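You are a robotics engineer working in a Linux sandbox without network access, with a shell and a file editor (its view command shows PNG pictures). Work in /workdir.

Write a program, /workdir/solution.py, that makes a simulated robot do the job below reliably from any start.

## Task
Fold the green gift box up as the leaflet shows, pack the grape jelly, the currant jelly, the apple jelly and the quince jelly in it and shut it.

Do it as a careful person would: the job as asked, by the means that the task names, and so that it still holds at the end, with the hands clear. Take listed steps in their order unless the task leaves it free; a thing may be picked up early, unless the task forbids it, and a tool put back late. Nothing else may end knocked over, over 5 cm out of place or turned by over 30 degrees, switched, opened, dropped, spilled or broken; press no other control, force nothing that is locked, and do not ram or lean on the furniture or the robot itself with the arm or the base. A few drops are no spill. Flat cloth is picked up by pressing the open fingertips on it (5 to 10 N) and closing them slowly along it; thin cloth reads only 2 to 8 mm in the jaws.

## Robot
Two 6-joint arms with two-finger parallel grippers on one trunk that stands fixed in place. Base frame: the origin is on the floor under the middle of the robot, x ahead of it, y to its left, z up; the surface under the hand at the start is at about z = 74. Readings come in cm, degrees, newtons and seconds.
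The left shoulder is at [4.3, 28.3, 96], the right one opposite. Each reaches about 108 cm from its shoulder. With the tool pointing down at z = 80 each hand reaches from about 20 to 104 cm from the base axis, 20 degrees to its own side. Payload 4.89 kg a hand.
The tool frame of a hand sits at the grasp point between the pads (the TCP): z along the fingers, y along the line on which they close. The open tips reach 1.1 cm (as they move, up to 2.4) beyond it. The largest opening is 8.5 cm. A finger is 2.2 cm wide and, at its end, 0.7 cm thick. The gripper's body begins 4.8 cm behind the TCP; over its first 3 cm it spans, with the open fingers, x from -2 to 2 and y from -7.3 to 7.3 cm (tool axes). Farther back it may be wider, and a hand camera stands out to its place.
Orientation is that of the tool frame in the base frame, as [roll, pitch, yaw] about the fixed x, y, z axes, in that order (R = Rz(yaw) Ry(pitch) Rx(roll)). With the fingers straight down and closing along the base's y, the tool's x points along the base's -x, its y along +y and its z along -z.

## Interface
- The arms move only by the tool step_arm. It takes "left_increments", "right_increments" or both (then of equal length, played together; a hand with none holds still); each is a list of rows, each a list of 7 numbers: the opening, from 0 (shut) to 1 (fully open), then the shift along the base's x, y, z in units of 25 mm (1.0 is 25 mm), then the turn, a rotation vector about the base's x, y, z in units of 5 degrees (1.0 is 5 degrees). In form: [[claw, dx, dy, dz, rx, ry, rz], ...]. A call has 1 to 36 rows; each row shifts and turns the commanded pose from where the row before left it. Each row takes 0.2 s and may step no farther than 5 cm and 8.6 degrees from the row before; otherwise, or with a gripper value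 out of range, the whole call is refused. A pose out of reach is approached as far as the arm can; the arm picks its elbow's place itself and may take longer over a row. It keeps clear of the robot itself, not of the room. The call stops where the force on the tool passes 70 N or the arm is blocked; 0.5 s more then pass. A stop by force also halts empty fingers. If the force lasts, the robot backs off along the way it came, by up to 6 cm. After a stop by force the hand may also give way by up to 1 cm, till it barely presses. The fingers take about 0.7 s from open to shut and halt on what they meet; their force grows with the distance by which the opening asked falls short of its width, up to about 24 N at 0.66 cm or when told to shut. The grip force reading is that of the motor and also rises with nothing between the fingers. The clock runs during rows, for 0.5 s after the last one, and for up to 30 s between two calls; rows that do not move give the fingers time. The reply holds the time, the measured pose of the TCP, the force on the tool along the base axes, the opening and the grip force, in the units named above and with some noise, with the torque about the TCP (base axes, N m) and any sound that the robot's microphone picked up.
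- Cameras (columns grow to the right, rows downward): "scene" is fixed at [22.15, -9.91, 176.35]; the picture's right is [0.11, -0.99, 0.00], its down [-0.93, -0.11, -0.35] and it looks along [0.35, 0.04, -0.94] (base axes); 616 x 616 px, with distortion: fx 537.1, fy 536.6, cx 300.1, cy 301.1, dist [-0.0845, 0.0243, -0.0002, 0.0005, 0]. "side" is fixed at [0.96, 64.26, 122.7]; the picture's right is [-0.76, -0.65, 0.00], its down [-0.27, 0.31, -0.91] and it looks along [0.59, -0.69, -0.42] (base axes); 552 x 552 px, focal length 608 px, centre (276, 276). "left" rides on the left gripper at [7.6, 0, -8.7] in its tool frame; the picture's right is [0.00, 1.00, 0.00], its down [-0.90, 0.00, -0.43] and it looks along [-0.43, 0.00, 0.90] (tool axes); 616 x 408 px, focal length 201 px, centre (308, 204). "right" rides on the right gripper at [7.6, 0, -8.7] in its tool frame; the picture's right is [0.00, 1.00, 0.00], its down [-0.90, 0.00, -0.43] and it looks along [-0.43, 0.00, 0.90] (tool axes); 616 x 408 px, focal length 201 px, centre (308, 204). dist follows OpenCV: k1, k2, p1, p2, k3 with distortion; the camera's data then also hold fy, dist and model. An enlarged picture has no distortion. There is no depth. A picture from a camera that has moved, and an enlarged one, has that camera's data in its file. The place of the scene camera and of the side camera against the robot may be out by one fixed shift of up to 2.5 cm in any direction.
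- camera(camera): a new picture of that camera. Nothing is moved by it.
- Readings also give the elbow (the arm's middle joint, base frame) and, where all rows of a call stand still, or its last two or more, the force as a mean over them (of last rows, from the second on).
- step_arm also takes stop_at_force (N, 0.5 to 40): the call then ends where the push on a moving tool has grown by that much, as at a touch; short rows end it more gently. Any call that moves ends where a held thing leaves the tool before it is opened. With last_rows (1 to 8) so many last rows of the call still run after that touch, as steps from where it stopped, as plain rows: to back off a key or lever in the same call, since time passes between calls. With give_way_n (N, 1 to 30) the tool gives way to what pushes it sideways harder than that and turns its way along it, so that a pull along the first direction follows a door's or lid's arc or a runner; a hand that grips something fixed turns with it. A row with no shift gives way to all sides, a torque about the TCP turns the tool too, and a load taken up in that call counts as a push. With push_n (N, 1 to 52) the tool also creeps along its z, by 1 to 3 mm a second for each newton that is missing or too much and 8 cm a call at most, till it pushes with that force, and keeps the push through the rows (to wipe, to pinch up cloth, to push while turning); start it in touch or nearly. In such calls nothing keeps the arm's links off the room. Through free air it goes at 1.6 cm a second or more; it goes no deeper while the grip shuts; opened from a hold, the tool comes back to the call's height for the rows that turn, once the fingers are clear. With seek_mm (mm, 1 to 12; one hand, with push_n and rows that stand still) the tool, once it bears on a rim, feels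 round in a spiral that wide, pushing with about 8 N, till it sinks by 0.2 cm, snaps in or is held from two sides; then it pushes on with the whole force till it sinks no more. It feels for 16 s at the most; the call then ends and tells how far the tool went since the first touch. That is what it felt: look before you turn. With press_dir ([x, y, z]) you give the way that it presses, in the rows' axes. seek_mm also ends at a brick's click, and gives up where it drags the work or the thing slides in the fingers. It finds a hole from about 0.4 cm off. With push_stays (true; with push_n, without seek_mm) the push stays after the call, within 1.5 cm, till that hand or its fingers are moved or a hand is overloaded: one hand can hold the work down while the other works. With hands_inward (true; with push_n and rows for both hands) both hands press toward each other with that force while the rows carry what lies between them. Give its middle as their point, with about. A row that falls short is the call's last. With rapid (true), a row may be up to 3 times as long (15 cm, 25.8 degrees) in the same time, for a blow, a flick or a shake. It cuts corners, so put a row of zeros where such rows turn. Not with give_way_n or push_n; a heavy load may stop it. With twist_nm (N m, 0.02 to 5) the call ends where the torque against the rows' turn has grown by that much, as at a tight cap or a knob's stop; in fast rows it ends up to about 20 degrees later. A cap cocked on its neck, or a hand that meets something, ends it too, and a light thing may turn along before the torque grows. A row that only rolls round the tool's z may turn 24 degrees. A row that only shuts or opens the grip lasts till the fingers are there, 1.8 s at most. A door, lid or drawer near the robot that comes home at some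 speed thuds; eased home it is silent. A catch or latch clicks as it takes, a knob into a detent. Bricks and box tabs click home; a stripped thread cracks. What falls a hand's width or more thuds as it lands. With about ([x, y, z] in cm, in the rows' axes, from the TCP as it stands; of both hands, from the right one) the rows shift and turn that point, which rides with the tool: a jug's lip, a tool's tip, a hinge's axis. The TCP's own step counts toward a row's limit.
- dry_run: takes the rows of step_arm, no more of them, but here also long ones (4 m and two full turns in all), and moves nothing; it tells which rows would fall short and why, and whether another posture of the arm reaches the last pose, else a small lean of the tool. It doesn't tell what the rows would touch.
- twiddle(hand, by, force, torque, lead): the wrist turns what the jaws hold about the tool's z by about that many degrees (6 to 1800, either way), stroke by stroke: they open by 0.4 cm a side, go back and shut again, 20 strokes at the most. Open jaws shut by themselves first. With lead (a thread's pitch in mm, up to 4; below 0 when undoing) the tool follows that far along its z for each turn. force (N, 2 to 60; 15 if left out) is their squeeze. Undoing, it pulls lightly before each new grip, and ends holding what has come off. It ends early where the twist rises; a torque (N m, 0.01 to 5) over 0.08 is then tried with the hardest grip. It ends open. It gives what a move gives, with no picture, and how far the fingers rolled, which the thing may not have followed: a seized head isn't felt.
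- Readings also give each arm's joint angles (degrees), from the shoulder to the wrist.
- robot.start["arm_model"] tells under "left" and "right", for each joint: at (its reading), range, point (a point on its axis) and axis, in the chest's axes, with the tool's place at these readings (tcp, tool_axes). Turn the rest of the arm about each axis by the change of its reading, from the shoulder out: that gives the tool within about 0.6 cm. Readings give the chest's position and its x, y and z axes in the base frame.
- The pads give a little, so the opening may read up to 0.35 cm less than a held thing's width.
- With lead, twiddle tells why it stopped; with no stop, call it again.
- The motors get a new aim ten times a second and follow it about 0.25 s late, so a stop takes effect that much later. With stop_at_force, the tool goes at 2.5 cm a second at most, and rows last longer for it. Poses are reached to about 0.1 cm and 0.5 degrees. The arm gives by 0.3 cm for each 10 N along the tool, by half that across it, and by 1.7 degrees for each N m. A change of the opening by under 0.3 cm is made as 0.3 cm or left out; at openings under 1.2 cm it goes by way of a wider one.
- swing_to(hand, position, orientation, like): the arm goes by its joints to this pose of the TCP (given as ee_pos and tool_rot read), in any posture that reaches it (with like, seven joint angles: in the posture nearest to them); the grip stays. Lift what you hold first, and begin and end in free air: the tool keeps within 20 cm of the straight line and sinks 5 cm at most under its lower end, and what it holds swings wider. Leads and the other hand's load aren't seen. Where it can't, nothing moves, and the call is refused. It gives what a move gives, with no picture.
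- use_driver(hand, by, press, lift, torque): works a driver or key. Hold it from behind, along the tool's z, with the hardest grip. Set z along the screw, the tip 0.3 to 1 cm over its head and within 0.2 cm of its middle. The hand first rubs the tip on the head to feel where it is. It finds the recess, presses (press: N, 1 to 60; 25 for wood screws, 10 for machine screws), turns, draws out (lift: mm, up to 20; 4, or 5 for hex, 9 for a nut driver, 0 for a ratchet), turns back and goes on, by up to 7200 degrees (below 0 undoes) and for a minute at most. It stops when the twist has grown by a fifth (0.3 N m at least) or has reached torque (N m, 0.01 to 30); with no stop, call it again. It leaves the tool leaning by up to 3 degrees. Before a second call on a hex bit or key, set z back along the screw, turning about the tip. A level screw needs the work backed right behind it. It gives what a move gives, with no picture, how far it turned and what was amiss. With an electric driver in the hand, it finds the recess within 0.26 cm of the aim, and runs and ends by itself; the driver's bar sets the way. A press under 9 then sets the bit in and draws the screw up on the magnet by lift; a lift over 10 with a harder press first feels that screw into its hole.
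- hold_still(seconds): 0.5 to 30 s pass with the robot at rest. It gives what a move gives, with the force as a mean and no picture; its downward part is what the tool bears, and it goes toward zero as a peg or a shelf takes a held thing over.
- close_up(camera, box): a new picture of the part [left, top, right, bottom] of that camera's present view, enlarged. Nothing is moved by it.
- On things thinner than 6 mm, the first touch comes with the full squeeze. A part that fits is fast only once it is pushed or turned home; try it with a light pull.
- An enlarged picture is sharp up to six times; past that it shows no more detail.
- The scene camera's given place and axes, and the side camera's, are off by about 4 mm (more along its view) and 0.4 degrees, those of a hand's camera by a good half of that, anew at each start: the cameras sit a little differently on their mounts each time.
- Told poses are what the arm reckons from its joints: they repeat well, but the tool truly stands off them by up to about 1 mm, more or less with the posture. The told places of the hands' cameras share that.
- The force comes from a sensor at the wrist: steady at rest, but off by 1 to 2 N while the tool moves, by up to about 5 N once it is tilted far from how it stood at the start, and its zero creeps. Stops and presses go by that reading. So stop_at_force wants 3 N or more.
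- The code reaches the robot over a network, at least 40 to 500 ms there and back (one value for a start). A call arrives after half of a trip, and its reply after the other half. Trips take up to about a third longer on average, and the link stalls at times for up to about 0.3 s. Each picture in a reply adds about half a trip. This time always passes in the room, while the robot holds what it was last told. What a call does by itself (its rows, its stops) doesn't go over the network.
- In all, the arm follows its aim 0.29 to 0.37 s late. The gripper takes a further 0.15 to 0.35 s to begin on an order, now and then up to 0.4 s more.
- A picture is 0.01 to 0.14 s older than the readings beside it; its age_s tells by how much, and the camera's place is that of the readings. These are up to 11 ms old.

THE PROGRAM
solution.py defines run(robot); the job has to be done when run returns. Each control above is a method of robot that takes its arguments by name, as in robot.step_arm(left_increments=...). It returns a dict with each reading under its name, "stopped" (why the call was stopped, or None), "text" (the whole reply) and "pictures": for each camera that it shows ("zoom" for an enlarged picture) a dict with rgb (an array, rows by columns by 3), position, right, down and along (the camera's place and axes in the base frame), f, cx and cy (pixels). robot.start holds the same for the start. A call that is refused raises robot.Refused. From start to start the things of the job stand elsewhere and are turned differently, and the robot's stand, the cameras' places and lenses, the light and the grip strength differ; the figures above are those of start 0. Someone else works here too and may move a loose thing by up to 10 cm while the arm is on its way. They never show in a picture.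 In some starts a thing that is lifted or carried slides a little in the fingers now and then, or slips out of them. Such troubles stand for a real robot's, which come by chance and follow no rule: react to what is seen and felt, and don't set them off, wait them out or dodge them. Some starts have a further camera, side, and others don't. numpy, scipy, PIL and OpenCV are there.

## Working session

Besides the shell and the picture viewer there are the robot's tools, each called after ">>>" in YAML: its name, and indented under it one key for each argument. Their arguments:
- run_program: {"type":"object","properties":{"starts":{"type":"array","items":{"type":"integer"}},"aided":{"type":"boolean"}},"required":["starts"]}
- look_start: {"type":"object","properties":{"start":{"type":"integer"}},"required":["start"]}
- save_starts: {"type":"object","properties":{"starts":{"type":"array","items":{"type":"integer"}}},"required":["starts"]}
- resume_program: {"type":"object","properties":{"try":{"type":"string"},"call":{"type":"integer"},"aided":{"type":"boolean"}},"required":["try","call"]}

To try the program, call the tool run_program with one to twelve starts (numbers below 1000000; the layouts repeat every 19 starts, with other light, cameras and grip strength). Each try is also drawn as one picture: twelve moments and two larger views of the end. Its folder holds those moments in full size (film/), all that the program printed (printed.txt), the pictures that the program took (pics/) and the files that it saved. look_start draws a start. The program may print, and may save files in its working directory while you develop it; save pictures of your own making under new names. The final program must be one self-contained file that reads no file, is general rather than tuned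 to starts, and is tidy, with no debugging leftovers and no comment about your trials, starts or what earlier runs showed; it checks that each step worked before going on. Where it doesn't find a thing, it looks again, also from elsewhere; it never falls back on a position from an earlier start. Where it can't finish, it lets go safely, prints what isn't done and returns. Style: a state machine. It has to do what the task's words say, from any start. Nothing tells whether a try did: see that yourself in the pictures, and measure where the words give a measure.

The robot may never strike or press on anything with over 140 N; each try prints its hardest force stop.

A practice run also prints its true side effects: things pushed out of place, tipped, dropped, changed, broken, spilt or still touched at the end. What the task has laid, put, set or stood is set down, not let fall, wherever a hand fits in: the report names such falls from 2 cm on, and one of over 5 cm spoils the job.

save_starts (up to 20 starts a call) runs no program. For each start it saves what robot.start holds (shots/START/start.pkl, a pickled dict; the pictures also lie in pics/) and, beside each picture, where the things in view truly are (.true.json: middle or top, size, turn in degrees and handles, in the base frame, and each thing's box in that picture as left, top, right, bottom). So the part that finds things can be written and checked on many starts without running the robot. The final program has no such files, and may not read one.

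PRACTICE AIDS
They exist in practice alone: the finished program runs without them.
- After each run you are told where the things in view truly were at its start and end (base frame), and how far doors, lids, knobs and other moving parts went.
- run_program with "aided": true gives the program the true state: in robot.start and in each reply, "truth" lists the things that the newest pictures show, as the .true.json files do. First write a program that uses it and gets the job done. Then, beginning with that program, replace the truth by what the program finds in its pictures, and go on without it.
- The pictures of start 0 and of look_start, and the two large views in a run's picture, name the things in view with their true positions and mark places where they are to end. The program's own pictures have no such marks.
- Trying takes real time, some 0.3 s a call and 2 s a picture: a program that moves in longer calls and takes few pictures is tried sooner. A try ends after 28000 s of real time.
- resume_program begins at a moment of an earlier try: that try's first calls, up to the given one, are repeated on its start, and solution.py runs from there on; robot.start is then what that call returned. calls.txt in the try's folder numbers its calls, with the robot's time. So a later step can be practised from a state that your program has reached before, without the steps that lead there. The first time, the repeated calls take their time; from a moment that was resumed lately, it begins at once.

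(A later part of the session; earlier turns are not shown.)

>>> run_program:
  starts: [57,65,82,85,86,88,93,94,99]
  aided: true

```text
start 57: the program ran to its end; ended at 1152 s after 544 calls; force stops 0; side effects: none; picture: runs/045_start57/film.png
truly, at the start (base frame, cm): green gift box middle [54.8, 1.7, 74.1], turned 154.0 degrees; grape jelly middle [50.4, 34.8, 76.0], turned 120.0 degrees; green gift box inside top [54.8, 1.5, 74.3], turned 154.0 degrees; currant jelly middle [63.9, -32.9, 76.0], turned -128.0 degrees; apple jelly middle [69.8, 30.4, 76.0], turned 148.0 degrees; quince jelly middle [53.1, -34.9, 76.0], turned 53.0 degrees; green gift box left lid wing middle [55.3, -20.5, 74.1], turned to 0.0 degrees (shut 90.0, open 0.0); green gift box left back ear middle [60.6, -12.1, 74.1], turned to 0.0 degrees (shut 90.0, open 0.0); yellow round brick middle [54.6, -50.6, 75.2], turned -86.0 degrees; red two-by-four building plate middle [61.3, -51.9, 74.5], turned -90.0 degrees; green gift box lid flap middle [42.4, -23.8, 74.1], turned to 0.0 degrees (shut 90.0, open 0.0); green gift box lid middle [46.3, -15.8, 74.1], turned to -0.0 degrees (shut 90.0, open 0.0); black two-by-four brick middle [48.3, -52.1, 75.2], turned 93.0 degrees; black round brick middle [54.5, -57.1, 75.2], turned 87.0 degrees; green gift box back wall middle [50.5, -7.3, 74.1], turned to -0.0 degrees (shut 90.0, open 0.0); green gift box left side middle [64.9, -3.2, 74.1], turned to -0.0 degrees (shut 90.0, open 0.0)
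truly, at the end (base frame, cm): green gift box middle [60.2, 11.3, 74.1], turned -177.0 degrees; grape jelly middle [63.6, 13.5, 76.3], turned -139.0 degrees; green gift box inside top [60.2, 11.1, 74.3], turned -177.0 degrees; currant jelly middle [64.0, 8.0, 76.3], turned -31.0 degrees; apple jelly middle [56.8, 13.1, 76.3], turned 38.0 degrees; quince jelly middle [56.9, 7.4, 76.3], turned 155.0 degrees; green gift box wall top middle [59.8, 18.3, 79.3], turned to 89.4 degrees (shut 90.0, open 0.0); green gift box front wall middle [59.8, 18.7, 76.7], turned to 89.4 degrees (shut 90.0, open 0.0); green gift box left front ear middle [65.5, 18.7, 76.7], turned to 89.6 degrees (shut 90.0, open 0.0); green gift box inner wall middle [59.8, 18.0, 76.7], turned to 89.8 degrees (shut 90.0, open 0.0); green gift box lid flap middle [59.8, 17.5, 77.0], turned to 86.7 degrees (shut 90.0, open 0.0); green gift box right front ear middle [54.1, 18.0, 76.7], turned to 89.6 degrees (shut 90.0, open 0.0); green gift box back wall middle [60.6, 3.7, 76.7], turned to 87.6 degrees (shut 90.0, open 0.0); green gift box right back ear middle [54.8, 3.8, 76.7], turned to 89.5 degrees (shut 90.0, open 0.0); green gift box left back ear middle [66.4, 4.5, 76.7], turned to 89.5 degrees (shut 90.0, open 0.0); green gift box lid middle [60.2, 10.5, 79.2], turned to 93.0 degrees (shut 90.0, open 0.0)
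truly, parts that move: green gift box left lid wing turns from 90 (shut) to 0 (open) degrees: 0 at the start, 0 to 159 on the way, 94.1 at the end; green gift box left back ear turns from 90 (shut) to 0 (open) degrees: 0 at the start, -68.3 to 150.4 on the way, 89.5 at the end; green gift box lid flap turns from 90 (shut) to 0 (open) degrees: 0 at the start, 0 to 106 on the way, 86.7 at the end; green gift box lid turns from 90 (shut) to 0 (open) degrees: -0 at the start, -0.4 to 93 on the way, 93 at the end; green gift box back wall turns from 90 (shut) to 0 (open) degrees: -0 at the start, -1.3 to 90.5 on the way, 87.6 at the end; green gift box left side turns from 90 (shut) to 0 (open) degrees: -0 at the start, -0 to 157.7 on the way, 90 at the end; green gift box inner wall turns from 90 (shut) to 0 (open) degrees: -0 at the start, -0 to 109 on the way, 89.8 at the end; green gift box wall top turns from 90 (shut) to 0 (open) degrees: -0 at the start, -0 to 98.1 on the way, 89.4 at the end
pack the grape jelly: dropped on purpose
pack the grape jelly: the move was stopped: stopped in row 3 (left hand): the held thing left the tool; the commanded pose is now the measured one
pack the apple jelly: dropped on purpose
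pack the quince jelly: dropped on purpose
The box is folded, packed and shut.

start 65: the program ran to its end; ended at 1214 s after 546 calls; force stops 0; side effects: jelly grape was dropped, not set down; jelly apple was dropped, not set down; grape jelly was let fall 6 cm into its place; apple jelly was let fall 7 cm into its place; picture: runs/045_start65/film.png
truly, at the start (base frame, cm): green gift box middle [68.6, 10.6, 74.1], turned 157.0 degrees; grape jelly middle [69.8, 33.9, 76.0], turned 170.0 degrees; green gift box inside top [68.5, 10.4, 74.3], turned 157.0 degrees; currant jelly middle [69.2, -35.4, 76.0], turned 105.0 degrees; apple jelly middle [87.3, 27.2, 76.0], turned -77.0 degrees; quince jelly middle [76.3, -31.2, 76.0], turned 119.0 degrees; green gift box right front ear middle [62.1, 24.1, 74.1], turned to -0.0 degrees (shut 90.0, open 0.0); green gift box right side middle [58.2, 14.9, 74.1], turned to -0.0 degrees (shut 90.0, open 0.0); green gift box lid flap middle [57.5, -15.6, 74.1], turned to 0.0 degrees (shut 90.0, open 0.0); green gift box left lid wing middle [70.3, -11.5, 74.1], turned to 0.0 degrees (shut 90.0, open 0.0); green gift box front wall middle [72.4, 19.8, 74.1], turned to -0.0 degrees (shut 90.0, open 0.0); green gift box right back ear middle [54.4, 5.8, 74.1], turned to 0.0 degrees (shut 90.0, open 0.0); green gift box wall top middle [73.6, 22.4, 74.1], turned to -0.0 degrees (shut 90.0, open 0.0); yellow round brick middle [64.6, -50.6, 75.2], turned -86.0 degrees; green gift box inner wall middle [74.7, 25.1, 74.1], turned to -0.0 degrees (shut 90.0, open 0.0); red two-by-four building plate middle [71.3, -51.9, 74.5], turned -90.0 degrees
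truly, at the end (base frame, cm): green gift box middle [68.5, 7.0, 74.1], turned -173.0 degrees; grape jelly middle [73.2, 9.2, 76.3], turned -99.0 degrees; green gift box inside top [68.5, 6.8, 74.3], turned -173.0 degrees; currant jelly middle [72.3, 3.9, 76.3], turned -158.0 degrees; apple jelly middle [64.4, 7.7, 76.3], turned -156.0 degrees; quince jelly middle [65.4, 3.0, 76.3], turned -26.0 degrees; green gift box wall top middle [67.6, 14.0, 79.3], turned to 87.3 degrees (shut 90.0, open 0.0); green gift box back wall middle [69.5, -0.5, 76.7], turned to 87.6 degrees (shut 90.0, open 0.0); green gift box right back ear middle [63.7, -0.8, 76.7], turned to 89.5 degrees (shut 90.0, open 0.0); green gift box front wall middle [67.5, 14.3, 76.7], turned to 89.4 degrees (shut 90.0, open 0.0); green gift box left front ear middle [73.2, 14.7, 76.7], turned to 89.6 degrees (shut 90.0, open 0.0); green gift box inner wall middle [67.6, 13.6, 76.8], turned to 91.9 degrees (shut 90.0, open 0.0); green gift box lid flap middle [67.7, 13.2, 76.9], turned to 86.4 degrees (shut 90.0, open 0.0); green gift box left back ear middle [75.1, 0.7, 76.7], turned to 89.5 degrees (shut 90.0, open 0.0); green gift box right front ear middle [61.9, 13.3, 76.7], turned to 89.6 degrees (shut 90.0, open 0.0); green gift box lid middle [68.6, 6.3, 79.1], turned to 93.3 degrees (shut 90.0, open 0.0)
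truly, parts that move: green gift box right front ear turns from 90 (shut) to 0 (open) degrees: -0 at the start, -73.5 to 150.4 on the way, 89.6 at the end; green gift box right side turns from 90 (shut) to 0 (open) degrees: -0 at the start, -0 to 159.3 on the way, 90 at the end; green gift box lid flap turns from 90 (shut) to 0 (open) degrees: 0 at the start, 0 to 106.7 on the way, 86.4 at the end; green gift box left lid wing turns from 90 (shut) to 0 (open) degrees: 0 at the start, 0 to 159.9 on the way, 94.7 at the end; green gift box front wall turns from 90 (shut) to 0 (open) degrees: -0 at the start, -0 to 90.5 on the way, 89.4 at the end; green gift box right back ear turns from 90 (shut) to 0 (open) degrees: 0 at the start, -73.4 to 153 on the way, 89.5 at the end; green gift box wall top turns from 90 (shut) to 0 (open) degrees: -0 at the start, -0 to 98.2 on the way, 87.3 at the end; green gift box inner wall turns from 90 (shut) to 0 (open) degrees: -0 at the start, -0 to 109 on the way, 91.9 at the end
pack the grape jelly: dropped on purpose
pack the apple jelly: dropped on purpose
pack the apple jelly: the fingers found no room beside the apple jelly
pack the quince jelly: dropped on purpose
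check the contents: the fingers found no room beside the grape jelly
The box is folded, packed and shut.

start 82: the program ran to its end; ended at 1040 s after 489 calls; force stops 0; side effects: none; picture: runs/045_start82/film.png
truly, at the start (base frame, cm): green gift box middle [63.9, 1.7, 74.1], turned -169.0 degrees; grape jelly middle [59.6, 31.8, 76.0], turned 16.0 degrees; green gift box inside top [63.9, 1.6, 74.3], turned -169.0 degrees; currant jelly middle [54.8, -32.3, 76.0], turned -116.0 degrees; apple jelly middle [82.8, 32.2, 76.0], turned 86.0 degrees; quince jelly middle [77.7, -35.2, 76.0], turned 25.0 degrees; green gift box lid flap middle [69.0, -26.2, 74.1], turned to 0.0 degrees (shut 90.0, open 0.0); green gift box right lid wing middle [57.5, -19.5, 74.1], turned to 0.0 degrees (shut 90.0, open 0.0); yellow round brick middle [59.6, -50.6, 75.2], turned -86.0 degrees; green gift box lid middle [67.4, -17.4, 74.1], turned to 0.0 degrees (shut 90.0, open 0.0); red two-by-four building plate middle [66.3, -51.9, 74.5], turned -90.0 degrees; green gift box inner wall middle [61.0, 17.2, 74.1], turned to -0.0 degrees (shut 90.0, open 0.0); black two-by-four brick middle [53.3, -52.1, 75.2], turned 93.0 degrees; green gift box wall top middle [61.5, 14.4, 74.1], turned to -0.0 degrees (shut 90.0, open 0.0); green gift box left front ear middle [73.0, 13.6, 74.1], turned to -0.0 degrees (shut 90.0, open 0.0); green gift box left lid wing middle [77.4, -15.8, 74.1], turned to 0.0 degrees (shut 90.0, open 0.0)
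truly, at the end (base frame, cm): green gift box middle [70.5, 9.3, 74.1], turned 164.0 degrees; grape jelly middle [74.2, 10.1, 76.3], turned -90.0 degrees; green gift box inside top [70.5, 9.2, 74.3], turned 164.0 degrees; currant jelly middle [72.8, 4.9, 76.3], turned -91.0 degrees; apple jelly middle [67.6, 12.2, 76.3], turned -144.0 degrees; quince jelly middle [66.1, 6.8, 76.3], turned -79.0 degrees; green gift box wall top middle [72.4, 16.2, 79.3], turned to 89.2 degrees (shut 90.0, open 0.0); green gift box right front ear middle [66.9, 17.7, 76.7], turned to 89.6 degrees (shut 90.0, open 0.0); green gift box front wall middle [72.5, 16.5, 76.7], turned to 89.4 degrees (shut 90.0, open 0.0); green gift box left back ear middle [74.1, 0.9, 76.7], turned to 89.5 degrees (shut 90.0, open 0.0); green gift box inner wall middle [72.3, 15.8, 76.7], turned to 90.0 degrees (shut 90.0, open 0.0); green gift box lid flap middle [72.2, 15.4, 77.1], turned to 87.2 degrees (shut 90.0, open 0.0); green gift box back wall middle [68.5, 2.1, 76.7], turned to 87.5 degrees (shut 90.0, open 0.0); leaflet middle [93.9, -7.4, 87.3], turned -105.0 degrees; green gift box left front ear middle [77.9, 14.6, 76.7], turned to 89.6 degrees (shut 90.0, open 0.0); green gift box right back ear middle [63.0, 4.1, 76.7], turned to 89.5 degrees (shut 90.0, open 0.0)
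truly, parts that move: green gift box lid flap turns from 90 (shut) to 0 (open) degrees: 0 at the start, 0 to 105.6 on the way, 87.2 at the end; green gift box right lid wing turns from 90 (shut) to 0 (open) degrees: 0 at the start, 0 to 157.3 on the way, 93.2 at the end; green gift box lid turns from 90 (shut) to 0 (open) degrees: 0 at the start, -0.5 to 92.4 on the way, 92.4 at the end; green gift box inner wall turns from 90 (shut) to 0 (open) degrees: -0 at the start, -0 to 107.9 on the way, 90 at the end; green gift box wall top turns from 90 (shut) to 0 (open) degrees: -0 at the start, -0 to 98.1 on the way, 89.2 at the end; green gift box left front ear turns from 90 (shut) to 0 (open) degrees: -0 at the start, -61.5 to 151.6 on the way, 89.6 at the end; green gift box left lid wing turns from 90 (shut) to 0 (open) degrees: 0 at the start, 0 to 158.9 on the way, 94.2 at the end; green gift box front wall turns from 90 (shut) to 0 (open) degrees: -0 at the start, -0 to 90.5 on the way, 89.4 at the end
pack the currant jelly: dropped on purpose
pack the apple jelly: dropped on purpose
pack the quince jelly: dropped on purpose
The box is folded, packed and shut.

start 85: the program ran to its end; ended at 1032 s after 479 calls; force stops 0; side effects: quince jelly was let fall 5 cm into its place; picture: runs/045_start85/film.png
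truly, at the start (base frame, cm): green gift box middle [74.7, -4.5, 74.1], turned -177.0 degrees; grape jelly middle [65.4, 17.2, 76.0], turned 47.0 degrees; green gift box inside top [74.7, -4.7, 74.3], turned -177.0 degrees; currant jelly middle [86.7, -45.0, 76.0], turned -155.0 degrees; apple jelly middle [78.8, 20.2, 76.0], turned 85.0 degrees; quince jelly middle [82.5, -37.7, 76.0], turned 5.0 degrees; green gift box inner wall middle [74.0, 11.2, 74.1], turned to -0.0 degrees (shut 90.0, open 0.0); green gift box right front ear middle [63.1, 5.0, 74.1], turned to -0.0 degrees (shut 90.0, open 0.0); green gift box wall top middle [74.2, 8.4, 74.1], turned to -0.0 degrees (shut 90.0, open 0.0); green gift box front wall middle [74.3, 5.5, 74.1], turned to -0.0 degrees (shut 90.0, open 0.0); yellow round brick middle [64.6, -60.6, 75.2], turned -86.0 degrees; black two-by-four brick middle [58.3, -62.1, 75.2], turned 93.0 degrees; green gift box lid flap middle [76.0, -32.9, 74.1], turned to 0.0 degrees (shut 90.0, open 0.0); red two-by-four building plate middle [71.3, -61.9, 74.5], turned -90.0 degrees; green gift box right side middle [63.5, -5.0, 74.1], turned to -0.0 degrees (shut 90.0, open 0.0); green gift box left front ear middle [85.5, 6.0, 74.1], turned to -0.0 degrees (shut 90.0, open 0.0)
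truly, at the end (base frame, cm): green gift box middle [71.8, -1.7, 74.1], turned 177.0 degrees; grape jelly middle [75.4, 0.2, 76.3], turned -171.0 degrees; green gift box inside top [71.8, -1.8, 74.3], turned 177.0 degrees; currant jelly middle [75.4, -5.2, 76.3], turned -81.0 degrees; apple jelly middle [68.4, 1.2, 76.3], turned 52.0 degrees; quince jelly middle [68.1, -5.0, 76.3], turned 127.0 degrees; green gift box wall top middle [72.1, 5.4, 79.3], turned to 88.4 degrees (shut 90.0, open 0.0); green gift box back wall middle [71.4, -9.2, 76.7], turned to 87.6 degrees (shut 90.0, open 0.0); green gift box front wall middle [72.1, 5.8, 76.7], turned to 89.4 degrees (shut 90.0, open 0.0); green gift box right front ear middle [66.4, 5.7, 76.7], turned to 89.6 degrees (shut 90.0, open 0.0); green gift box inner wall middle [72.1, 5.0, 76.8], turned to 90.8 degrees (shut 90.0, open 0.0); green gift box lid flap middle [72.1, 4.6, 77.1], turned to 87.0 degrees (shut 90.0, open 0.0); green gift box right back ear middle [65.7, -8.5, 76.7], turned to 89.5 degrees (shut 90.0, open 0.0); green gift box left back ear middle [77.2, -9.0, 76.7], turned to 89.5 degrees (shut 90.0, open 0.0); green gift box left front ear middle [77.8, 5.1, 76.7], turned to 89.6 degrees (shut 90.0, open 0.0); green gift box lid middle [71.8, -2.4, 79.2], turned to 92.7 degrees (shut 90.0, open 0.0)
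truly, parts that move: green gift box inner wall turns from 90 (shut) to 0 (open) degrees: -0 at the start, -0 to 109 on the way, 90.8 at the end; green gift box right front ear turns from 90 (shut) to 0 (open) degrees: -0 at the start, -70.7 to 150.1 on the way, 89.6 at the end; green gift box wall top turns from 90 (shut) to 0 (open) degrees: -0 at the start, -0 to 98.1 on the way, 88.4 at the end; green gift box front wall turns from 90 (shut) to 0 (open) degrees: -0 at the start, -0 to 90.5 on the way, 89.4 at the end; green gift box lid flap turns from 90 (shut) to 0 (open) degrees: 0 at the start, 0 to 106.4 on the way, 87 at the end; green gift box right side turns from 90 (shut) to 0 (open) degrees: -0 at the start, -0 to 158.5 on the way, 90 at the end; green gift box left front ear turns from 90 (shut) to 0 (open) degrees: -0 at the start, -69.1 to 150.8 on the way, 89.6 at the end; green gift box right lid wing turns from 90 (shut) to 0 (open) degrees: 0 at the start, 0 to 158.9 on the way, 94.2 at the end
pack the grape jelly: dropped on purpose
pack the apple jelly: dropped on purpose
pack the apple jelly: the move was stopped: stopped in row 3 (left hand): the held thing left the tool; the commanded pose is now the measured one
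pack the quince jelly: dropped on purpose
The box is folded, packed and shut.

start 86: the program ran to its end; ended at 1232 s after 503 calls; force stops 0; side effects: none; picture: runs/045_start86/film.png
truly, at the start (base frame, cm): green gift box middle [68.7, 1.5, 74.1], turned 148.0 degrees; grape jelly middle [58.2, 20.0, 76.0], turned 27.0 degrees; green gift box inside top [68.6, 1.4, 74.3], turned 148.0 degrees; currant jelly middle [58.3, -40.7, 76.0], turned 47.0 degrees; apple jelly middle [74.7, 27.9, 76.0], turned -176.0 degrees; quince jelly middle [92.4, -27.8, 76.0], turned 124.0 degrees; green gift box lid flap middle [53.5, -22.5, 74.1], turned to 0.0 degrees (shut 90.0, open 0.0); green gift box left lid wing middle [66.7, -20.6, 74.1], turned to 0.0 degrees (shut 90.0, open 0.0); green gift box lid middle [58.3, -14.9, 74.1], turned to -0.0 degrees (shut 90.0, open 0.0); green gift box right front ear middle [64.6, 16.0, 74.1], turned to -0.0 degrees (shut 90.0, open 0.0); yellow round brick middle [64.6, -50.6, 75.2], turned -86.0 degrees; black two-by-four brick middle [58.3, -52.1, 75.2], turned 93.0 degrees; green gift box right side middle [59.3, 7.5, 74.1], turned to 0.0 degrees (shut 90.0, open 0.0); green gift box right lid wing middle [49.6, -9.7, 74.1], turned to 0.0 degrees (shut 90.0, open 0.0); green gift box left back ear middle [72.9, -12.9, 74.1], turned to 0.0 degrees (shut 90.0, open 0.0); red two-by-four building plate middle [71.3, -51.9, 74.5], turned -90.0 degrees
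truly, at the end (base frame, cm): green gift box middle [70.5, 2.4, 74.1], turned 180.0 degrees; grape jelly middle [73.9, 4.4, 76.3], turned 119.0 degrees; green gift box inside top [70.5, 2.2, 74.3], turned 180.0 degrees; currant jelly middle [74.0, -1.2, 76.3], turned -179.0 degrees; apple jelly middle [67.2, 4.2, 76.3], turned -16.0 degrees; quince jelly middle [67.2, -1.2, 76.3], turned -55.0 degrees; green gift box wall top middle [70.5, 9.5, 79.3], turned to 86.8 degrees (shut 90.0, open 0.0); green gift box front wall middle [70.5, 9.8, 76.7], turned to 89.4 degrees (shut 90.0, open 0.0); green gift box back wall middle [70.4, -5.2, 76.7], turned to 87.6 degrees (shut 90.0, open 0.0); green gift box inner wall middle [70.5, 9.1, 76.8], turned to 92.4 degrees (shut 90.0, open 0.0); green gift box right front ear middle [64.8, 9.5, 76.7], turned to 89.6 degrees (shut 90.0, open 0.0); green gift box lid flap middle [70.5, 8.6, 76.8], turned to 86.0 degrees (shut 90.0, open 0.0); green gift box right back ear middle [64.6, -4.7, 76.7], turned to 89.5 degrees (shut 90.0, open 0.0); green gift box left front ear middle [76.3, 9.4, 76.7], turned to 89.6 degrees (shut 90.0, open 0.0); green gift box left back ear middle [76.2, -4.8, 76.7], turned to 89.5 degrees (shut 90.0, open 0.0); green gift box lid middle [70.5, 1.6, 79.1], turned to 93.7 degrees (shut 90.0, open 0.0)
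truly, parts that move: green gift box lid flap turns from 90 (shut) to 0 (open) degrees: 0 at the start, 0 to 106.8 on the way, 86 at the end; green gift box left lid wing turns from 90 (shut) to 0 (open) degrees: 0 at the start, 0 to 159.5 on the way, 94.8 at the end; green gift box lid turns from 90 (shut) to 0 (open) degrees: -0 at the start, -0.4 to 93.7 on the way, 93.7 at the end; green gift box right front ear turns from 90 (shut) to 0 (open) degrees: -0 at the start, -69.3 to 151.1 on the way, 89.6 at the end; green gift box right side turns from 90 (shut) to 0 (open) degrees: 0 at the start, 0 to 158 on the way, 90 at the end; green gift box right lid wing turns from 90 (shut) to 0 (open) degrees: 0 at the start, 0 to 158.9 on the way, 94.4 at the end; green gift box left back ear turns from 90 (shut) to 0 (open) degrees: 0 at the start, -68 to 151 on the way, 89.5 at the end; green gift box back wall turns from 90 (shut) to 0 (open) degrees: -0 at the start, -0 to 90.5 on the way, 87.6 at the end
pack the grape jelly: dropped on purpose
pack the apple jelly: dropped on purpose
pack the quince jelly: dropped on purpose
The box is folded, packed and shut.

start 88: the program ran to its end; ended at 1322 s after 578 calls; force stops 0; side effects: jelly apple was dropped, not set down; apple jelly was let fall 7 cm into its place; picture: runs/045_start88/film.png
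truly, at the start (base frame, cm): green gift box middle [74.2, -6.1, 74.1], turned 8.0 degrees; grape jelly middle [81.2, 25.9, 76.0], turned -105.0 degrees; green gift box inside top [74.2, -6.0, 74.3], turned 8.0 degrees; currant jelly middle [68.2, -37.3, 76.0], turned -137.0 degrees; apple jelly middle [88.8, 22.6, 76.0], turned -45.0 degrees; quince jelly middle [87.4, -46.5, 76.0], turned -60.0 degrees; green gift box lid flap middle [70.2, 22.0, 74.1], turned to 0.0 degrees (shut 90.0, open 0.0); green gift box lid middle [71.5, 13.1, 74.1], turned to 0.0 degrees (shut 90.0, open 0.0); green gift box left lid wing middle [61.4, 12.0, 74.1], turned to 0.0 degrees (shut 90.0, open 0.0); green gift box right lid wing middle [81.5, 14.8, 74.1], turned to 0.0 degrees (shut 90.0, open 0.0); yellow round brick middle [74.5, -55.7, 75.2], turned -86.0 degrees; black two-by-four brick middle [68.3, -57.2, 75.2], turned 93.0 degrees; green gift box back wall middle [72.8, 3.8, 74.1], turned to -0.0 degrees (shut 90.0, open 0.0); green gift box left back ear middle [61.7, 2.1, 74.1], turned to 0.0 degrees (shut 90.0, open 0.0); green gift box inner wall middle [76.4, -21.7, 74.1], turned to -0.0 degrees (shut 90.0, open 0.0); red two-by-four building plate middle [81.3, -57.0, 74.5], turned -90.0 degrees
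truly, at the end (base frame, cm): green gift box middle [79.1, -4.5, 74.1], turned 0.0 degrees; grape jelly middle [83.2, -0.6, 76.3], turned -105.0 degrees; green gift box inside top [79.1, -4.4, 74.3], turned 0.0 degrees; currant jelly middle [82.6, -6.5, 76.3], turned 134.0 degrees; apple jelly middle [76.7, -1.0, 76.3], turned 129.0 degrees; quince jelly middle [87.4, -46.5, 76.0], turned -60.0 degrees; green gift box left lid wing middle [71.0, 15.0, 77.0], turned to 95.6 degrees (shut 90.0, open 0.0); green gift box lid flap middle [79.0, 23.7, 76.3], turned to 20.4 degrees (shut 90.0, open 0.0); green gift box lid middle [79.0, 14.9, 75.0], turned to -2.9 degrees (shut 90.0, open 0.0); green gift box right lid wing middle [87.1, 15.1, 77.0], turned to 93.1 degrees (shut 90.0, open 0.0); green gift box wall top middle [79.1, -11.6, 79.3], turned to 88.0 degrees (shut 90.0, open 0.0); green gift box left front ear middle [73.4, -11.6, 76.7], turned to 89.6 degrees (shut 90.0, open 0.0); green gift box left back ear middle [73.3, 2.6, 76.7], turned to 88.8 degrees (shut 90.0, open 0.0); green gift box front wall middle [79.1, -12.0, 76.7], turned to 89.4 degrees (shut 90.0, open 0.0); green gift box back wall middle [79.1, 5.4, 74.4], turned to 6.0 degrees (shut 90.0, open 0.0); green gift box inner wall middle [79.1, -11.2, 76.8], turned to 91.2 degrees (shut 90.0, open 0.0)
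truly, parts that move: green gift box lid flap turns from 90 (shut) to 0 (open) degrees: 0 at the start, 0 to 97.9 on the way, 20.4 at the end; green gift box lid turns from 90 (shut) to 0 (open) degrees: 0 at the start, -3.3 to 11.1 on the way, -2.9 at the end; green gift box left lid wing turns from 90 (shut) to 0 (open) degrees: 0 at the start, 0 to 161.1 on the way, 95.6 at the end; green gift box right lid wing turns from 90 (shut) to 0 (open) degrees: 0 at the start, 0 to 157.5 on the way, 93.1 at the end; green gift box back wall turns from 90 (shut) to 0 (open) degrees: -0 at the start, -0.1 to 86.4 on the way, 6 at the end; green gift box left back ear turns from 90 (shut) to 0 (open) degrees: 0 at the start, -70.9 to 151.5 on the way, 88.8 at the end; green gift box inner wall turns from 90 (shut) to 0 (open) degrees: -0 at the start, -0 to 108.9 on the way, 91.2 at the end; green gift box left front ear turns from 90 (shut) to 0 (open) degrees: -0 at the start, -70.9 to 151.1 on the way, 89.6 at the end
fold the far side: the far side stands at only 80 degrees
fold the flap and the wings: the fingers did not land where expected
fold the flap and the wings: the fingers did not land where expected
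pack the grape jelly: dropped on purpose
pack the apple jelly: dropped on purpose
stand the box on its floor: the fingers did not land where expected
stand the box on its floor: the fingers did not land where expected
stand the box on its floor: the fingers did not land where expected
stand the box on its floor: the fingers did not land where expected
stand the box on its floor: the fingers did not land where expected
stand the box on its floor: the fingers did not land where expected
Not done: stand the box on its floor, pack the grape jelly, pack the currant jelly, pack the apple jelly, pack the quince jelly, check the contents, s

start 93: the program ran to its end; ended at 1213 s after 607 calls; force stops 0; side effects: jelly quince was dropped, not set down; quince jelly was let fall 6 cm into its place; picture: runs/045_start93/film.png
truly, at the start (base frame, cm): green gift box middle [65.4, -2.4, 74.1], turned 35.0 degrees; grape jelly middle [56.8, 30.1, 76.0], turned 155.0 degrees; green gift box inside top [65.3, -2.3, 74.3], turned 35.0 degrees; currant jelly middle [86.1, -38.5, 76.0], turned -12.0 degrees; apple jelly middle [76.1, 29.6, 76.0], turned 178.0 degrees; quince jelly middle [66.0, -38.2, 76.0], turned 179.0 degrees; green gift box left front ear middle [61.9, -17.1, 74.1], turned to -0.0 degrees (shut 90.0, open 0.0); green gift box inner wall middle [74.4, -15.3, 74.1], turned to -0.0 degrees (shut 90.0, open 0.0); green gift box wall top middle [72.8, -13.0, 74.1], turned to -0.0 degrees (shut 90.0, open 0.0); green gift box right lid wing middle [62.4, 19.5, 74.1], turned to 0.0 degrees (shut 90.0, open 0.0); green gift box front wall middle [71.1, -10.6, 74.1], turned to -0.0 degrees (shut 90.0, open 0.0); green gift box left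 side middle [56.2, -8.9, 74.1], turned to 0.0 degrees (shut 90.0, open 0.0); green gift box right back ear middle [68.9, 12.1, 74.1], turned to 0.0 degrees (shut 90.0, open 0.0); green gift box lid flap middle [49.1, 20.8, 74.1], turned to 0.0 degrees (shut 90.0, open 0.0); green gift box right front ear middle [80.3, -4.2, 74.1], turned to -0.0 degrees (shut 90.0, open 0.0); leaflet middle [95.0, -10.8, 87.3], turned -93.0 degrees
truly, at the end (base frame, cm): green gift box middle [65.6, -9.2, 74.1], turned 3.0 degrees; grape jelly middle [68.9, -5.5, 76.3], turned 68.0 degrees; green gift box inside top [65.6, -9.1, 74.3], turned 3.0 degrees; currant jelly middle [69.0, -11.3, 76.3], turned 165.0 degrees; apple jelly middle [62.1, -5.6, 76.3], turned -18.0 degrees; quince jelly middle [62.1, -12.1, 76.4], turned -177.0 degrees; yellow round brick middle [59.5, -50.7, 75.2], turned -86.0 degrees; red two-by-four building plate middle [66.3, -52.0, 74.5], turned -90.0 degrees; green gift box wall top middle [65.9, -16.3, 79.3], turned to 87.5 degrees (shut 90.0, open 0.0); green gift box front wall middle [65.9, -16.7, 76.7], turned to 89.4 degrees (shut 90.0, open 0.0); black two-by-four brick middle [53.3, -52.2, 75.2], turned 93.0 degrees; green gift box inner wall middle [65.9, -15.9, 76.8], turned to 91.7 degrees (shut 90.0, open 0.0); green gift box left front ear middle [60.2, -16.6, 76.7], turned to 89.6 degrees (shut 90.0, open 0.0); green gift box lid flap middle [65.9, -15.5, 77.0], turned to 86.8 degrees (shut 90.0, open 0.0); green gift box back wall middle [65.3, -1.7, 76.7], turned to 87.6 degrees (shut 90.0, open 0.0); green gift box right front ear middle [71.6, -16.1, 76.7], turned to 89.6 degrees (shut 90.0, open 0.0)
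truly, parts that move: green gift box left front ear turns from 90 (shut) to 0 (open) degrees: -0 at the start, -71 to 148.5 on the way, 89.6 at the end; green gift box inner wall turns from 90 (shut) to 0 (open) degrees: -0 at the start, -0 to 109.1 on the way, 91.7 at the end; green gift box wall top turns from 90 (shut) to 0 (open) degrees: -0 at the start, -0 to 98.2 on the way, 87.5 at the end; green gift box right lid wing turns from 90 (shut) to 0 (open) degrees: 0 at the start, 0 to 157 on the way, 92.9 at the end; green gift box front wall turns from 90 (shut) to 0 (open) degrees: -0 at the start, -0 to 90.5 on the way, 89.4 at the end; green gift box left side turns from 90 (shut) to 0 (open) degrees: 0 at the start, 0 to 158.5 on the way, 90 at the end; green gift box right back ear turns from 90 (shut) to 0 (open) degrees: 0 at the start, -66.4 to 150.1 on the way, 89.5 at the end; green gift box lid flap turns from 90 (shut) to 0 (open) degrees: 0 at the start, 0 to 106.4 on the way, 86.8 at the end
pack the currant jelly: dropped on purpose
pack the apple jelly: dropped on purpose
pack the quince jelly: dropped on purpose
pack the quince jelly: the fingers found no room beside the quince jelly
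pack the quince jelly: the fingers found no room beside the quince jelly
The quince jelly is in the box, but could not be stood upright.
The box is folded, packed and shut.

start 94: the program ran to its end; ended at 1059 s after 542 calls; force stops 0; side effects: none; picture: runs/045_start94/film.png
truly, at the start (base frame, cm): green gift box middle [72.9, -10.2, 74.1], turned 48.0 degrees; grape jelly middle [57.2, 24.2, 76.0], turned 24.0 degrees; green gift box inside top [72.8, -10.1, 74.3], turned 48.0 degrees; currant jelly middle [58.4, -41.7, 76.0], turned 116.0 degrees; apple jelly middle [75.4, 17.8, 76.0], turned -57.0 degrees; quince jelly middle [88.2, -51.5, 76.0], turned -115.0 degrees; green gift box lid flap middle [51.9, 8.9, 74.1], turned to 0.0 degrees (shut 90.0, open 0.0); green gift box right lid wing middle [65.1, 10.6, 74.1], turned to 0.0 degrees (shut 90.0, open 0.0); green gift box lid middle [58.5, 2.8, 74.1], turned to -0.0 degrees (shut 90.0, open 0.0); green gift box left lid wing middle [51.5, -4.5, 74.1], turned to 0.0 degrees (shut 90.0, open 0.0); green gift box back wall middle [65.5, -3.5, 74.1], turned to -0.0 degrees (shut 90.0, open 0.0); green gift box right back ear middle [73.1, 4.8, 74.1], turned to 0.0 degrees (shut 90.0, open 0.0); green gift box left back ear middle [58.0, -11.8, 74.1], turned to 0.0 degrees (shut 90.0, open 0.0); green gift box left side middle [65.4, -18.5, 74.1], turned to 0.0 degrees (shut 90.0, open 0.0); black two-by-four brick middle [58.3, -62.1, 75.2], turned 93.0 degrees; green gift box left front ear middle [72.8, -25.2, 74.1], turned to -0.0 degrees (shut 90.0, open 0.0)
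truly, at the end (base frame, cm): green gift box middle [67.0, -18.4, 74.1], turned -4.0 degrees; grape jelly middle [70.6, -15.1, 76.3], turned 115.0 degrees; green gift box inside top [67.0, -18.2, 74.3], turned -4.0 degrees; currant jelly middle [70.3, -20.5, 76.3], turned -166.0 degrees; apple jelly middle [63.9, -14.6, 76.3], turned 61.0 degrees; quince jelly middle [63.5, -19.9, 76.3], turned -2.0 degrees; yellow round brick middle [64.6, -60.6, 75.2], turned -86.0 degrees; green gift box wall top middle [66.5, -25.5, 79.3], turned to 86.5 degrees (shut 90.0, open 0.0); red two-by-four building plate middle [71.3, -61.9, 74.5], turned -90.0 degrees; black two-by-four brick middle [58.3, -62.1, 75.2], turned 93.0 degrees; green gift box front wall middle [66.5, -25.8, 76.7], turned to 89.4 degrees (shut 90.0, open 0.0); green gift box right front ear middle [72.2, -25.9, 76.7], turned to 89.6 degrees (shut 90.0, open 0.0); green gift box inner wall middle [66.5, -25.1, 76.8], turned to 92.7 degrees (shut 90.0, open 0.0); green gift box lid flap middle [66.6, -24.6, 77.1], turned to 87.0 degrees (shut 90.0, open 0.0); black round brick middle [64.5, -67.1, 75.2], turned 87.0 degrees; green gift box left front ear middle [60.8, -25.0, 76.7], turned to 89.6 degrees (shut 90.0, open 0.0)
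truly, parts that move: green gift box lid flap turns from 90 (shut) to 0 (open) degrees: 0 at the start, 0 to 106.9 on the way, 87 at the end; green gift box right lid wing turns from 90 (shut) to 0 (open) degrees: 0 at the start, 0 to 157.9 on the way, 93.4 at the end; green gift box lid turns from 90 (shut) to 0 (open) degrees: -0 at the start, -0.7 to 92.7 on the way, 92.7 at the end; green gift box left lid wing turns from 90 (shut) to 0 (open) degrees: 0 at the start, 0 to 157.1 on the way, 92.9 at the end; green gift box back wall turns from 90 (shut) to 0 (open) degrees: -0 at the start, -0.1 to 90.5 on the way, 87.5 at the end; green gift box right back ear turns from 90 (shut) to 0 (open) degrees: 0 at the start, -65.2 to 150.6 on the way, 89.5 at the end; green gift box left back ear turns from 90 (shut) to 0 (open) degrees: 0 at the start, -70.6 to 152.4 on the way, 89.5 at the end; green gift box left side turns from 90 (shut) to 0 (open) degrees: 0 at the start, 0 to 158.4 on the way, 90 at the end
pack the currant jelly: dropped on purpose
pack the apple jelly: dropped on purpose
pack the quince jelly: dropped on purpose
pack the quince jelly: the move was stopped: stopped in row 3 (right hand): the held thing left the tool; the commanded pose is now the measured one
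The box is folded, packed and shut.

start 99: the program ran to its end; ended at 842 s after 417 calls; force stops 0; side effects: jelly grape was dropped, not set down; grape jelly was let fall 6 cm into its place; picture: runs/045_start99/film.png
truly, at the start (base frame, cm): green gift box middle [69.5, -13.5, 74.1], turned -11.0 degrees; grape jelly middle [61.7, 17.0, 76.0], turned 111.0 degrees; green gift box inside top [69.5, -13.3, 74.3], turned -11.0 degrees; currant jelly middle [76.5, -46.6, 76.0], turned -105.0 degrees; apple jelly middle [79.6, 21.9, 76.0], turned -89.0 degrees; quince jelly middle [84.6, -35.2, 76.0], turned 51.0 degrees; green gift box left lid wing middle [63.2, 7.8, 74.1], turned to 0.0 degrees (shut 90.0, open 0.0); green gift box left back ear middle [60.4, -1.6, 74.1], turned to 0.0 degrees (shut 90.0, open 0.0); green gift box lid middle [73.1, 5.6, 74.1], turned to 0.0 degrees (shut 90.0, open 0.0); green gift box back wall middle [71.4, -3.7, 74.1], turned to -0.0 degrees (shut 90.0, open 0.0); green gift box lid flap middle [74.8, 14.4, 74.1], turned to 0.0 degrees (shut 90.0, open 0.0); green gift box left side middle [58.5, -11.4, 74.1], turned to -0.0 degrees (shut 90.0, open 0.0); green gift box inner wall middle [66.6, -28.9, 74.1], turned to -0.0 degrees (shut 90.0, open 0.0); green gift box left front ear middle [56.6, -21.2, 74.1], turned to -0.0 degrees (shut 90.0, open 0.0); green gift box wall top middle [67.1, -26.1, 74.1], turned to -0.0 degrees (shut 90.0, open 0.0); black two-by-four brick middle [58.3, -57.1, 75.2], turned 93.0 degrees
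truly, at the end (base frame, cm): green gift box middle [69.3, -20.3, 74.1], turned 9.0 degrees; grape jelly middle [74.6, -14.8, 76.3], turned 26.0 degrees; green gift box inside top [69.2, -20.1, 74.3], turned 9.0 degrees; currant jelly middle [76.5, -46.6, 76.0], turned -105.0 degrees; apple jelly middle [79.6, 21.9, 76.0], turned -89.0 degrees; quince jelly middle [84.6, -35.2, 76.0], turned 51.0 degrees; green gift box lid flap middle [65.7, 2.7, 86.8], turned to 52.6 degrees (shut 90.0, open 0.0); yellow round brick middle [64.6, -55.6, 75.2], turned -86.0 degrees; red two-by-four building plate middle [71.3, -56.9, 74.5], turned -90.0 degrees; black two-by-four brick middle [58.3, -57.1, 75.2], turned 93.0 degrees; black round brick middle [64.5, -62.1, 75.2], turned 87.0 degrees; green gift box wall top middle [70.3, -27.3, 79.3], turned to 88.6 degrees (shut 90.0, open 0.0); green gift box right lid wing middle [74.7, -2.7, 82.6], turned to 94.0 degrees (shut 90.0, open 0.0); green gift box lid middle [66.6, -3.1, 80.8], turned to -0.4 degrees (shut 90.0, open 0.0); green gift box left front ear middle [64.7, -28.1, 76.7], turned to 89.6 degrees (shut 90.0, open 0.0); green gift box front wall middle [70.4, -27.6, 76.7], turned to 89.4 degrees (shut 90.0, open 0.0)
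truly, parts that move: green gift box left lid wing turns from 90 (shut) to 0 (open) degrees: 0 at the start, 0 to 159.6 on the way, 94.2 at the end; green gift box left back ear turns from 90 (shut) to 0 (open) degrees: 0 at the start, -72 to 150.7 on the way, 87.8 at the end; green gift box lid turns from 90 (shut) to 0 (open) degrees: 0 at the start, -0.4 to 11.1 on the way, -0.4 at the end; green gift box back wall turns from 90 (shut) to 0 (open) degrees: -0 at the start, -0 to 85 on the way, 34.1 at the end; green gift box lid flap turns from 90 (shut) to 0 (open) degrees: 0 at the start, 0 to 96.6 on the way, 52.6 at the end; green gift box left side turns from 90 (shut) to 0 (open) degrees: -0 at the start, -0 to 158.9 on the way, 90 at the end; green gift box inner wall turns from 90 (shut) to 0 (open) degrees: -0 at the start, -0 to 108.4 on the way, 90.6 at the end; green gift box left front ear turns from 90 (shut) to 0 (open) degrees: -0 at the start, -72 to 149 on the way, 89.6 at the end
pack the grape jelly: dropped on purpose
pack the grape jelly: the box does not look as it should
pack the grape jelly: the box does not look as it should
pack the grape jelly: the box does not look as it should
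pack the grape jelly: the box does not look as it should
pack the grape jelly: the box does not look as it should
Not done: pack the grape jelly, pack the currant jelly, pack the apple jelly, pack the quince jelly, check the contents, shut the lid
```

```bash
cd /workdir; cut -c1-170 runs/045_start88/log.txt | grep -v "tabs c\|heard" | head -150
```

```text
== find the blank call 0 t=0.0 real 0
  obs0 c6 (74.1,-5.8,98) q0.98 e(-0.13,0.27,0.0)
  obs1 c12 (74.4,-5.8,99) q0.96 e(0.16,0.27,0.7)
  z 74.01 edges [(-61.7, array([-1.,  0.])), (32.5, array([-0.02,  1.  ]))] {'a': ([88.8, 22.5], 0.1), 'g': ([81.2, 26.0], 0.1), 'q': ([87.8, -46.8], 0.4), 'c': ([68.2, -
== fold the near side call 12 t=21.5 real 23
  drag to (80.0,-6.0,110)
  obs3 c15 (74.2,-6.2,98) q0.93 e(-0.01,-0.14,-0.0)
  obs4 c30 (78.1,-6.4,106) q0.98 e(0.01,-0.06,-0.4)
  obs5 c33 (78.1,-6.2,106) q0.96 e(-0.05,0.05,-0.1)
    lifted c45 tip [ 9.33 -1.46  4.62] F [ 2.4 -1.5  0.8] Fo [-6.8  1.4 42.9] w 0.0
  obs6 c51 (77.9,-6.3,106) q0.99 e(0.02,-0.02,-0.1) ns=98/94? nfe=-40/-39 nbe=-39/-39
== fold the far side call 51 t=109.2 real 146
  drag to (74.0,-12.0,90)
  obs7 c54 (78.0,-6.4,106) q0.94 e(0.08,-0.06,-0.2)
  obs8 c68 (74.9,-11.2,94) q0.98 e(-0.00,-0.04,-0.2)
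  obs9 c71 (74.8,-11.2,94) q0.87 e(-0.07,-0.03,-0.3)
    lifted c84 tip [-9.32 -1.53  4.09] F [-0.2 -0.1 -0.7] Fo [ 5.   1.8 44.7] w 0.0
  obs10 c90 (74.5,-11.3,93) q0.93 e(0.02,-0.03,0.0) fs=80/7? ffe=-5/0 fbe=-6/0?
PRINT fold the far side: the far side stands at only 80 degrees
  obs11 c95 (74.7,-11.4,93) q0.94 e(0.24,-0.06,0.2) fs=1/7? ffe=1/0? fbe=-6/0?
  obs12 c98 (74.5,-11.3,93) q0.98 e(0.01,-0.02,0.0) fs=7/7? ffe=1/0 fbe=0/0?
== fold the far side call 98 t=208.4 real 273
  obs13 c101 (74.5,-11.3,93) q0.86 e(-0.05,-0.02,0.0)
    lifted c114 tip [-9.17 -1.51  3.58] F [-4.7  0.3 -1.4] Fo [ 7.3  3.1 46.4] w 0.0
  obs14 c120 (74.1,-11.3,92) q0.91 e(-0.01,-0.02,0.2) fs=96/92? ffe=-32/-33 fbe=-35/-33
== fold the front ears call 120 t=262.3 real 348
  drag to (74.0,-6.0,100)
  obs15 c123 (74.1,-11.4,92) q0.95 e(0.00,-0.05,0.3)
  obs16 c138 (74.0,-6.7,99) q0.91 e(0.05,-0.02,0.5)
  obs17 c141 (74.0,-6.8,99) q0.93 e(-0.03,-0.05,0.6)
  obs18 c160 (73.9,-6.7,98) q0.97 e(-0.03,-0.07,0.2) nfe=90/89? ffe=95/89
== fold the back ears call 160 t=356.7 real 479
  obs19 c163 (73.9,-6.9,99) q0.96 e(0.02,-0.28,0.5)
  obs20 c182 (73.8,-6.7,98) q0.96 e(-0.06,-0.07,0.5) nbe=90/90? fbe=90/90
== fold and lock the front wall call 182 t=418.6 real 573
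  obs21 c185 (73.9,-6.6,98) q0.98 e(-0.04,0.02,0.2)
    pinch c188 tip [8.58 3.53 1.82] F [ 0.5 -1.  -0.7] Fo [-0.7  0.4  0. ] w 0.28
  obs22 c202 (73.9,-6.5,99) q0.98 e(0.00,-0.05,0.5) fw=46/43
  obs23 c205 (73.9,-6.4,99) q0.91 e(-0.04,0.10,0.9)
    press c223 tip [-0.04 -7.06  5.34] F [-0.2  0.6 19.9] Fo [-4.7 -5.2 39. ] w 0.0
  obs24 c227 (73.5,-6.7,99) q0.98 e(-0.06,0.02,-0.4) fw=89/89
== fold the back wall call 227 t=518.1 real 732
  drag to (79.0,-9.0,95)
  obs25 c230 (73.6,-6.8,99) q0.97 e(-0.03,-0.05,-0.4)
  obs26 c245 (78.4,-8.6,96) q0.98 e(-0.02,-0.01,-0.4)
  obs27 c248 (78.4,-8.8,96) q0.98 e(0.02,-0.19,-0.3)
    pinch c251 tip [-0.02 -7.05  2.1 ] F [0.1 0.3 2. ] Fo [-0.3 -0.4 -1.7] w 0.96
  obs28 c263 (78.5,-8.7,96) q0.98 e(0.07,0.05,0.2) bw=37/38
== fold the flap and the wings call 263 t=596.7 real 856
  drag to (79.0,-6.0,96)
  obs29 c266 (78.5,-8.7,96) q0.97 e(0.05,-0.05,0.0)
  obs30 c276 (78.9,-6.4,96) q0.98 e(-0.03,0.02,0.2)
  obs31 c279 (79.0,-6.6,96) q0.87 e(0.08,-0.22,0.2)
PRINT fold the flap and the wings: the fingers did not land where expected
  obs32 c285 (79.1,-6.6,97) q0.97 e(0.25,0.12,0.6) bw=34/33? flap=2/1 nw=5/0 fw=-1/0
  obs33 c288 (78.9,-6.7,96) q0.98 e(0.06,0.04,0.1) bw=34/34 flap=0/1 nw=-1/0 fw=-0/0
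== fold the flap and the wings call 288 t=647.4 real 911
  obs34 c291 (79.0,-6.9,96) q0.97 e(0.16,-0.23,-0.0)
PRINT fold the flap and the wings: the fingers did not land where expected
  obs35 c297 (79.0,-6.8,96) q0.97 e(0.27,0.07,0.2) bw=34/33? flap=7/1 nw=5/0 fw=0/0
  obs36 c300 (78.8,-6.9,96) q0.98 e(0.07,-0.02,-0.2) bw=34/34 flap=0/1 nw=-1/0 fw=-0/0
== fold the flap and the wings call 300 t=671.5 real 940
  obs37 c303 (78.8,-7.2,96) q0.97 e(0.15,-0.28,-0.4)
  obs38 c312 (78.6,-7.2,95)L q0.94 e(-0.21,-0.21,-0.4)
    lifted c321 tip [ 0.08 27.12  3.64] F [1.4 2.4 1.3] Fo [-3.  -2.4 43.2] w 0.0
  obs39 c327 (78.4,-7.3,94)L q0.97 e(-0.43,-0.26,-1.0)
    lifted c336 tip [-8.95 21.48  3.25] F [-4.2 -2.3  0.2] Fo [ 2.9 -2.2 44.7] w 0.0
  obs40 c342 (78.7,-7.2,95)L q0.96 e(0.09,-0.12,0.3)
    lifted c351 tip [ 9.17 21.56  3.68] F [ 3.7 -1.7 -0.4] Fo [-5.7  0.7 44.2] w 0.0
  obs41 c360 (78.6,-7.1,95)L q0.97 e(0.06,-0.09,0.0) bw=32/33? flap=59/54 nw=104/96? fw=100/94?
== stand the box on its floor call 360 t=816.2 real 1168
  obs42 c363 (78.6,-7.0,95)L q0.96 e(0.01,0.02,0.1)
  obs43 c370 (78.7,-7.1,95) q0.98 e(0.05,0.08,0.1) bw=34/35
  drag to (80.0,-1.5,95)
  obs44 c373 (78.7,-7.2,95) q0.97 e(0.11,-0.00,0.0)
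  obs45 c383 (79.8,-2.1,95) q0.98 e(0.04,0.11,0.3)
  drag to (80.0,-1.5,95)
  obs46 c386 (79.9,-2.1,95) q0.97 e(0.08,0.05,0.3)
  obs47 c396 (79.9,-1.6,95) q0.98 e(0.03,0.07,0.3)
== pack the grape jelly call 396 t=893.1 real 1251
  sight48 c398 left grape [81.1 26. ] cap [0. 0. 1.] s0.79 ([81.2, 26.0, 76.0], 0)
  dropping grape [-12.5  19.4  10. ] 1
PRINT pack the grape jelly: dropped on purpose
  obs49 c409 (80.2,-2.2,91) q0.95 e(0.28,0.10,-0.2) bw=36/35?
  obs50 c412 (79.9,-2.3,91) q0.98 e(-0.02,-0.00,-0.5) bw=34/35
== pack the grape jelly call 412 t=929.9 real 1283
  sight51T c421 left grape [91.3 12.7] cap [ 0.6 -0.8  0. ] s0.84 ([91.4, 12.8, 76.1], 90)
  sight52T c430 left grape [91.4 13. ] cap [ 0.6 -0.8  0. ] s0.78 ([91.4, 12.8, 76.1], 90)
  righting grape [ 0.64 -0.77  0.  ]
   moved in hand grape [-0.08  0.09 -1.14] 90 4.0
   moved in hand grape [-0.76 -0.63 -1.15] 0 4.0
  sight53T c457 left grape [73.4 29.1] cap [0. 0. 1.] s0.79 ([73.4, 29.0, 76.0], 0)
  obs54 c465 (79.3,-3.3,92) q0.94 e(0.07,0.11,-0.1)
  sight55 c472 left grape [82.7  0.2] cap [0. 0. 1.] s0.77 ([82.7, 0.4, 76.3], 0)
== pack the currant jelly call 472 t=1091.9 real 1428
  sight56 c474 right currant [ 68.1 -37.4] cap [0. 0. 1.] s0.82 ([68.2, -37.3, 76.0], 0)
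  obs57 c481 (79.2,-3.6,92) q0.79 e(0.03,-0.24,0.2) flap=59/21
  sight58 c488 right currant [82.7 -5.7] cap [0. 0. 1.] s0.77 ([82.8, -5.4, 76.3], 0)
== pack the apple jelly call 488 t=1130.6 real 1466
  sight59 c490 left apple [88.4 23.4] cap [0. 0. 1.] s0.84 ([88.6, 23.4, 76.0], 0)
  dropping apple [ 2.7  3.7 10. ] 48
PRINT pack the apple jelly: dropped on purpose
  obs60 c502 (79.4,-4.3,90)L q0.97 e(0.25,0.16,-0.3) bw=-0/6 flap=59/20
  obs61 c505 (79.4,-4.5,90)L q0.87 e(0.31,0.03,-0.4) bw=-0/6
== pack the apple jelly call 505 t=1176.2 real 1513
== stand the box on its floor call 505 t=1176.2 real 1513
  obs62 c508 (79.2,-4.4,89)L q0.93 e(0.11,0.12,-0.8)
PRINT stand the box on its floor: the fingers did not land where expected
  obs63 c515 (79.3,-4.4,90)L q0.97 e(0.21,0.13,-0.1) bw=-0/6 flap=59/20
  obs64 c518 (79.4,-4.5,90)L q0.87 e(0.27,0.02,-0.4) bw=-0/6
== stand the box on its floor call 518 t=1201.2 real 1538
  obs65 c521 (79.2,-4.4,89)L q0.94 e(0.08,0.09,-1.0)
PRINT stand the box on its floor: the fingers did not land where expected
  obs66 c528 (79.4,-4.4,90)L q0.97 e(0.28,0.14,-0.2) bw=-0/6 flap=59/20
  obs67 c531 (79.3,-4.5,90)L q0.88 e(0.25,0.02,-0.5) bw=-0/6
== stand the box on its floor call 531 t=1226.3 real 1564
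  obs68 c534 (79.2,-4.4,89)L q0.93 e(0.14,0.10,-0.7)
PRINT stand the box on its floor: the fingers did not land where expected
  obs69 c541 (79.2,-4.4,90)L q0.97 e(0.13,0.14,-0.4) bw=-0/6 flap=59/20
  obs70 c544 (79.4,-4.5,89)L q0.87 e(0.27,0.03,-0.5) bw=-0/6
== stand the box on its floor call 544 t=1252.2 real 1589
  obs71 c547 (79.2,-4.4,89)L q0.95 e(0.10,0.08,-0.7)
PRINT stand the box on its floor: the fingers did not land where expected
  obs72 c554 (79.4,-4.4,90)L q0.97 e(0.30,0.13,0.1) bw=0/6 flap=59/20
  obs73 c557 (79.3,-4.5,90)L q0.87 e(0.24,0.02,-0.5) bw=-0/6
== stand the box on its floor call 557 t=1277.2 real 1613
  obs74 c560 (79.2,-4.4,89)L q0.95 e(0.13,0.08,-0.7)
PRINT stand the box on its floor: the fingers did not land where expected
  obs75 c567 (79.4,-4.4,90)L q0.97 e(0.27,0.15,-0.3) bw=0/6 flap=59/20
  obs76 c570 (79.4,-4.5,90)L q0.87 e(0.26,0.02,-0.4) bw=-0/6
== stand the box on its floor call 570 t=1302.3 real 1636
  obs77 c573 (79.2,-4.4,89)L q0.93 e(0.09,0.08,-0.9)
PRINT stand the box on its floor: the fingers did not land where expected
PRINT Not done: stand the box on its floor, pack the grape jelly, pack the currant jelly, pack the apple jelly, pack the quince jelly, check the contents, shut the lid
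end call 578 t=1321.6 real 1653
```

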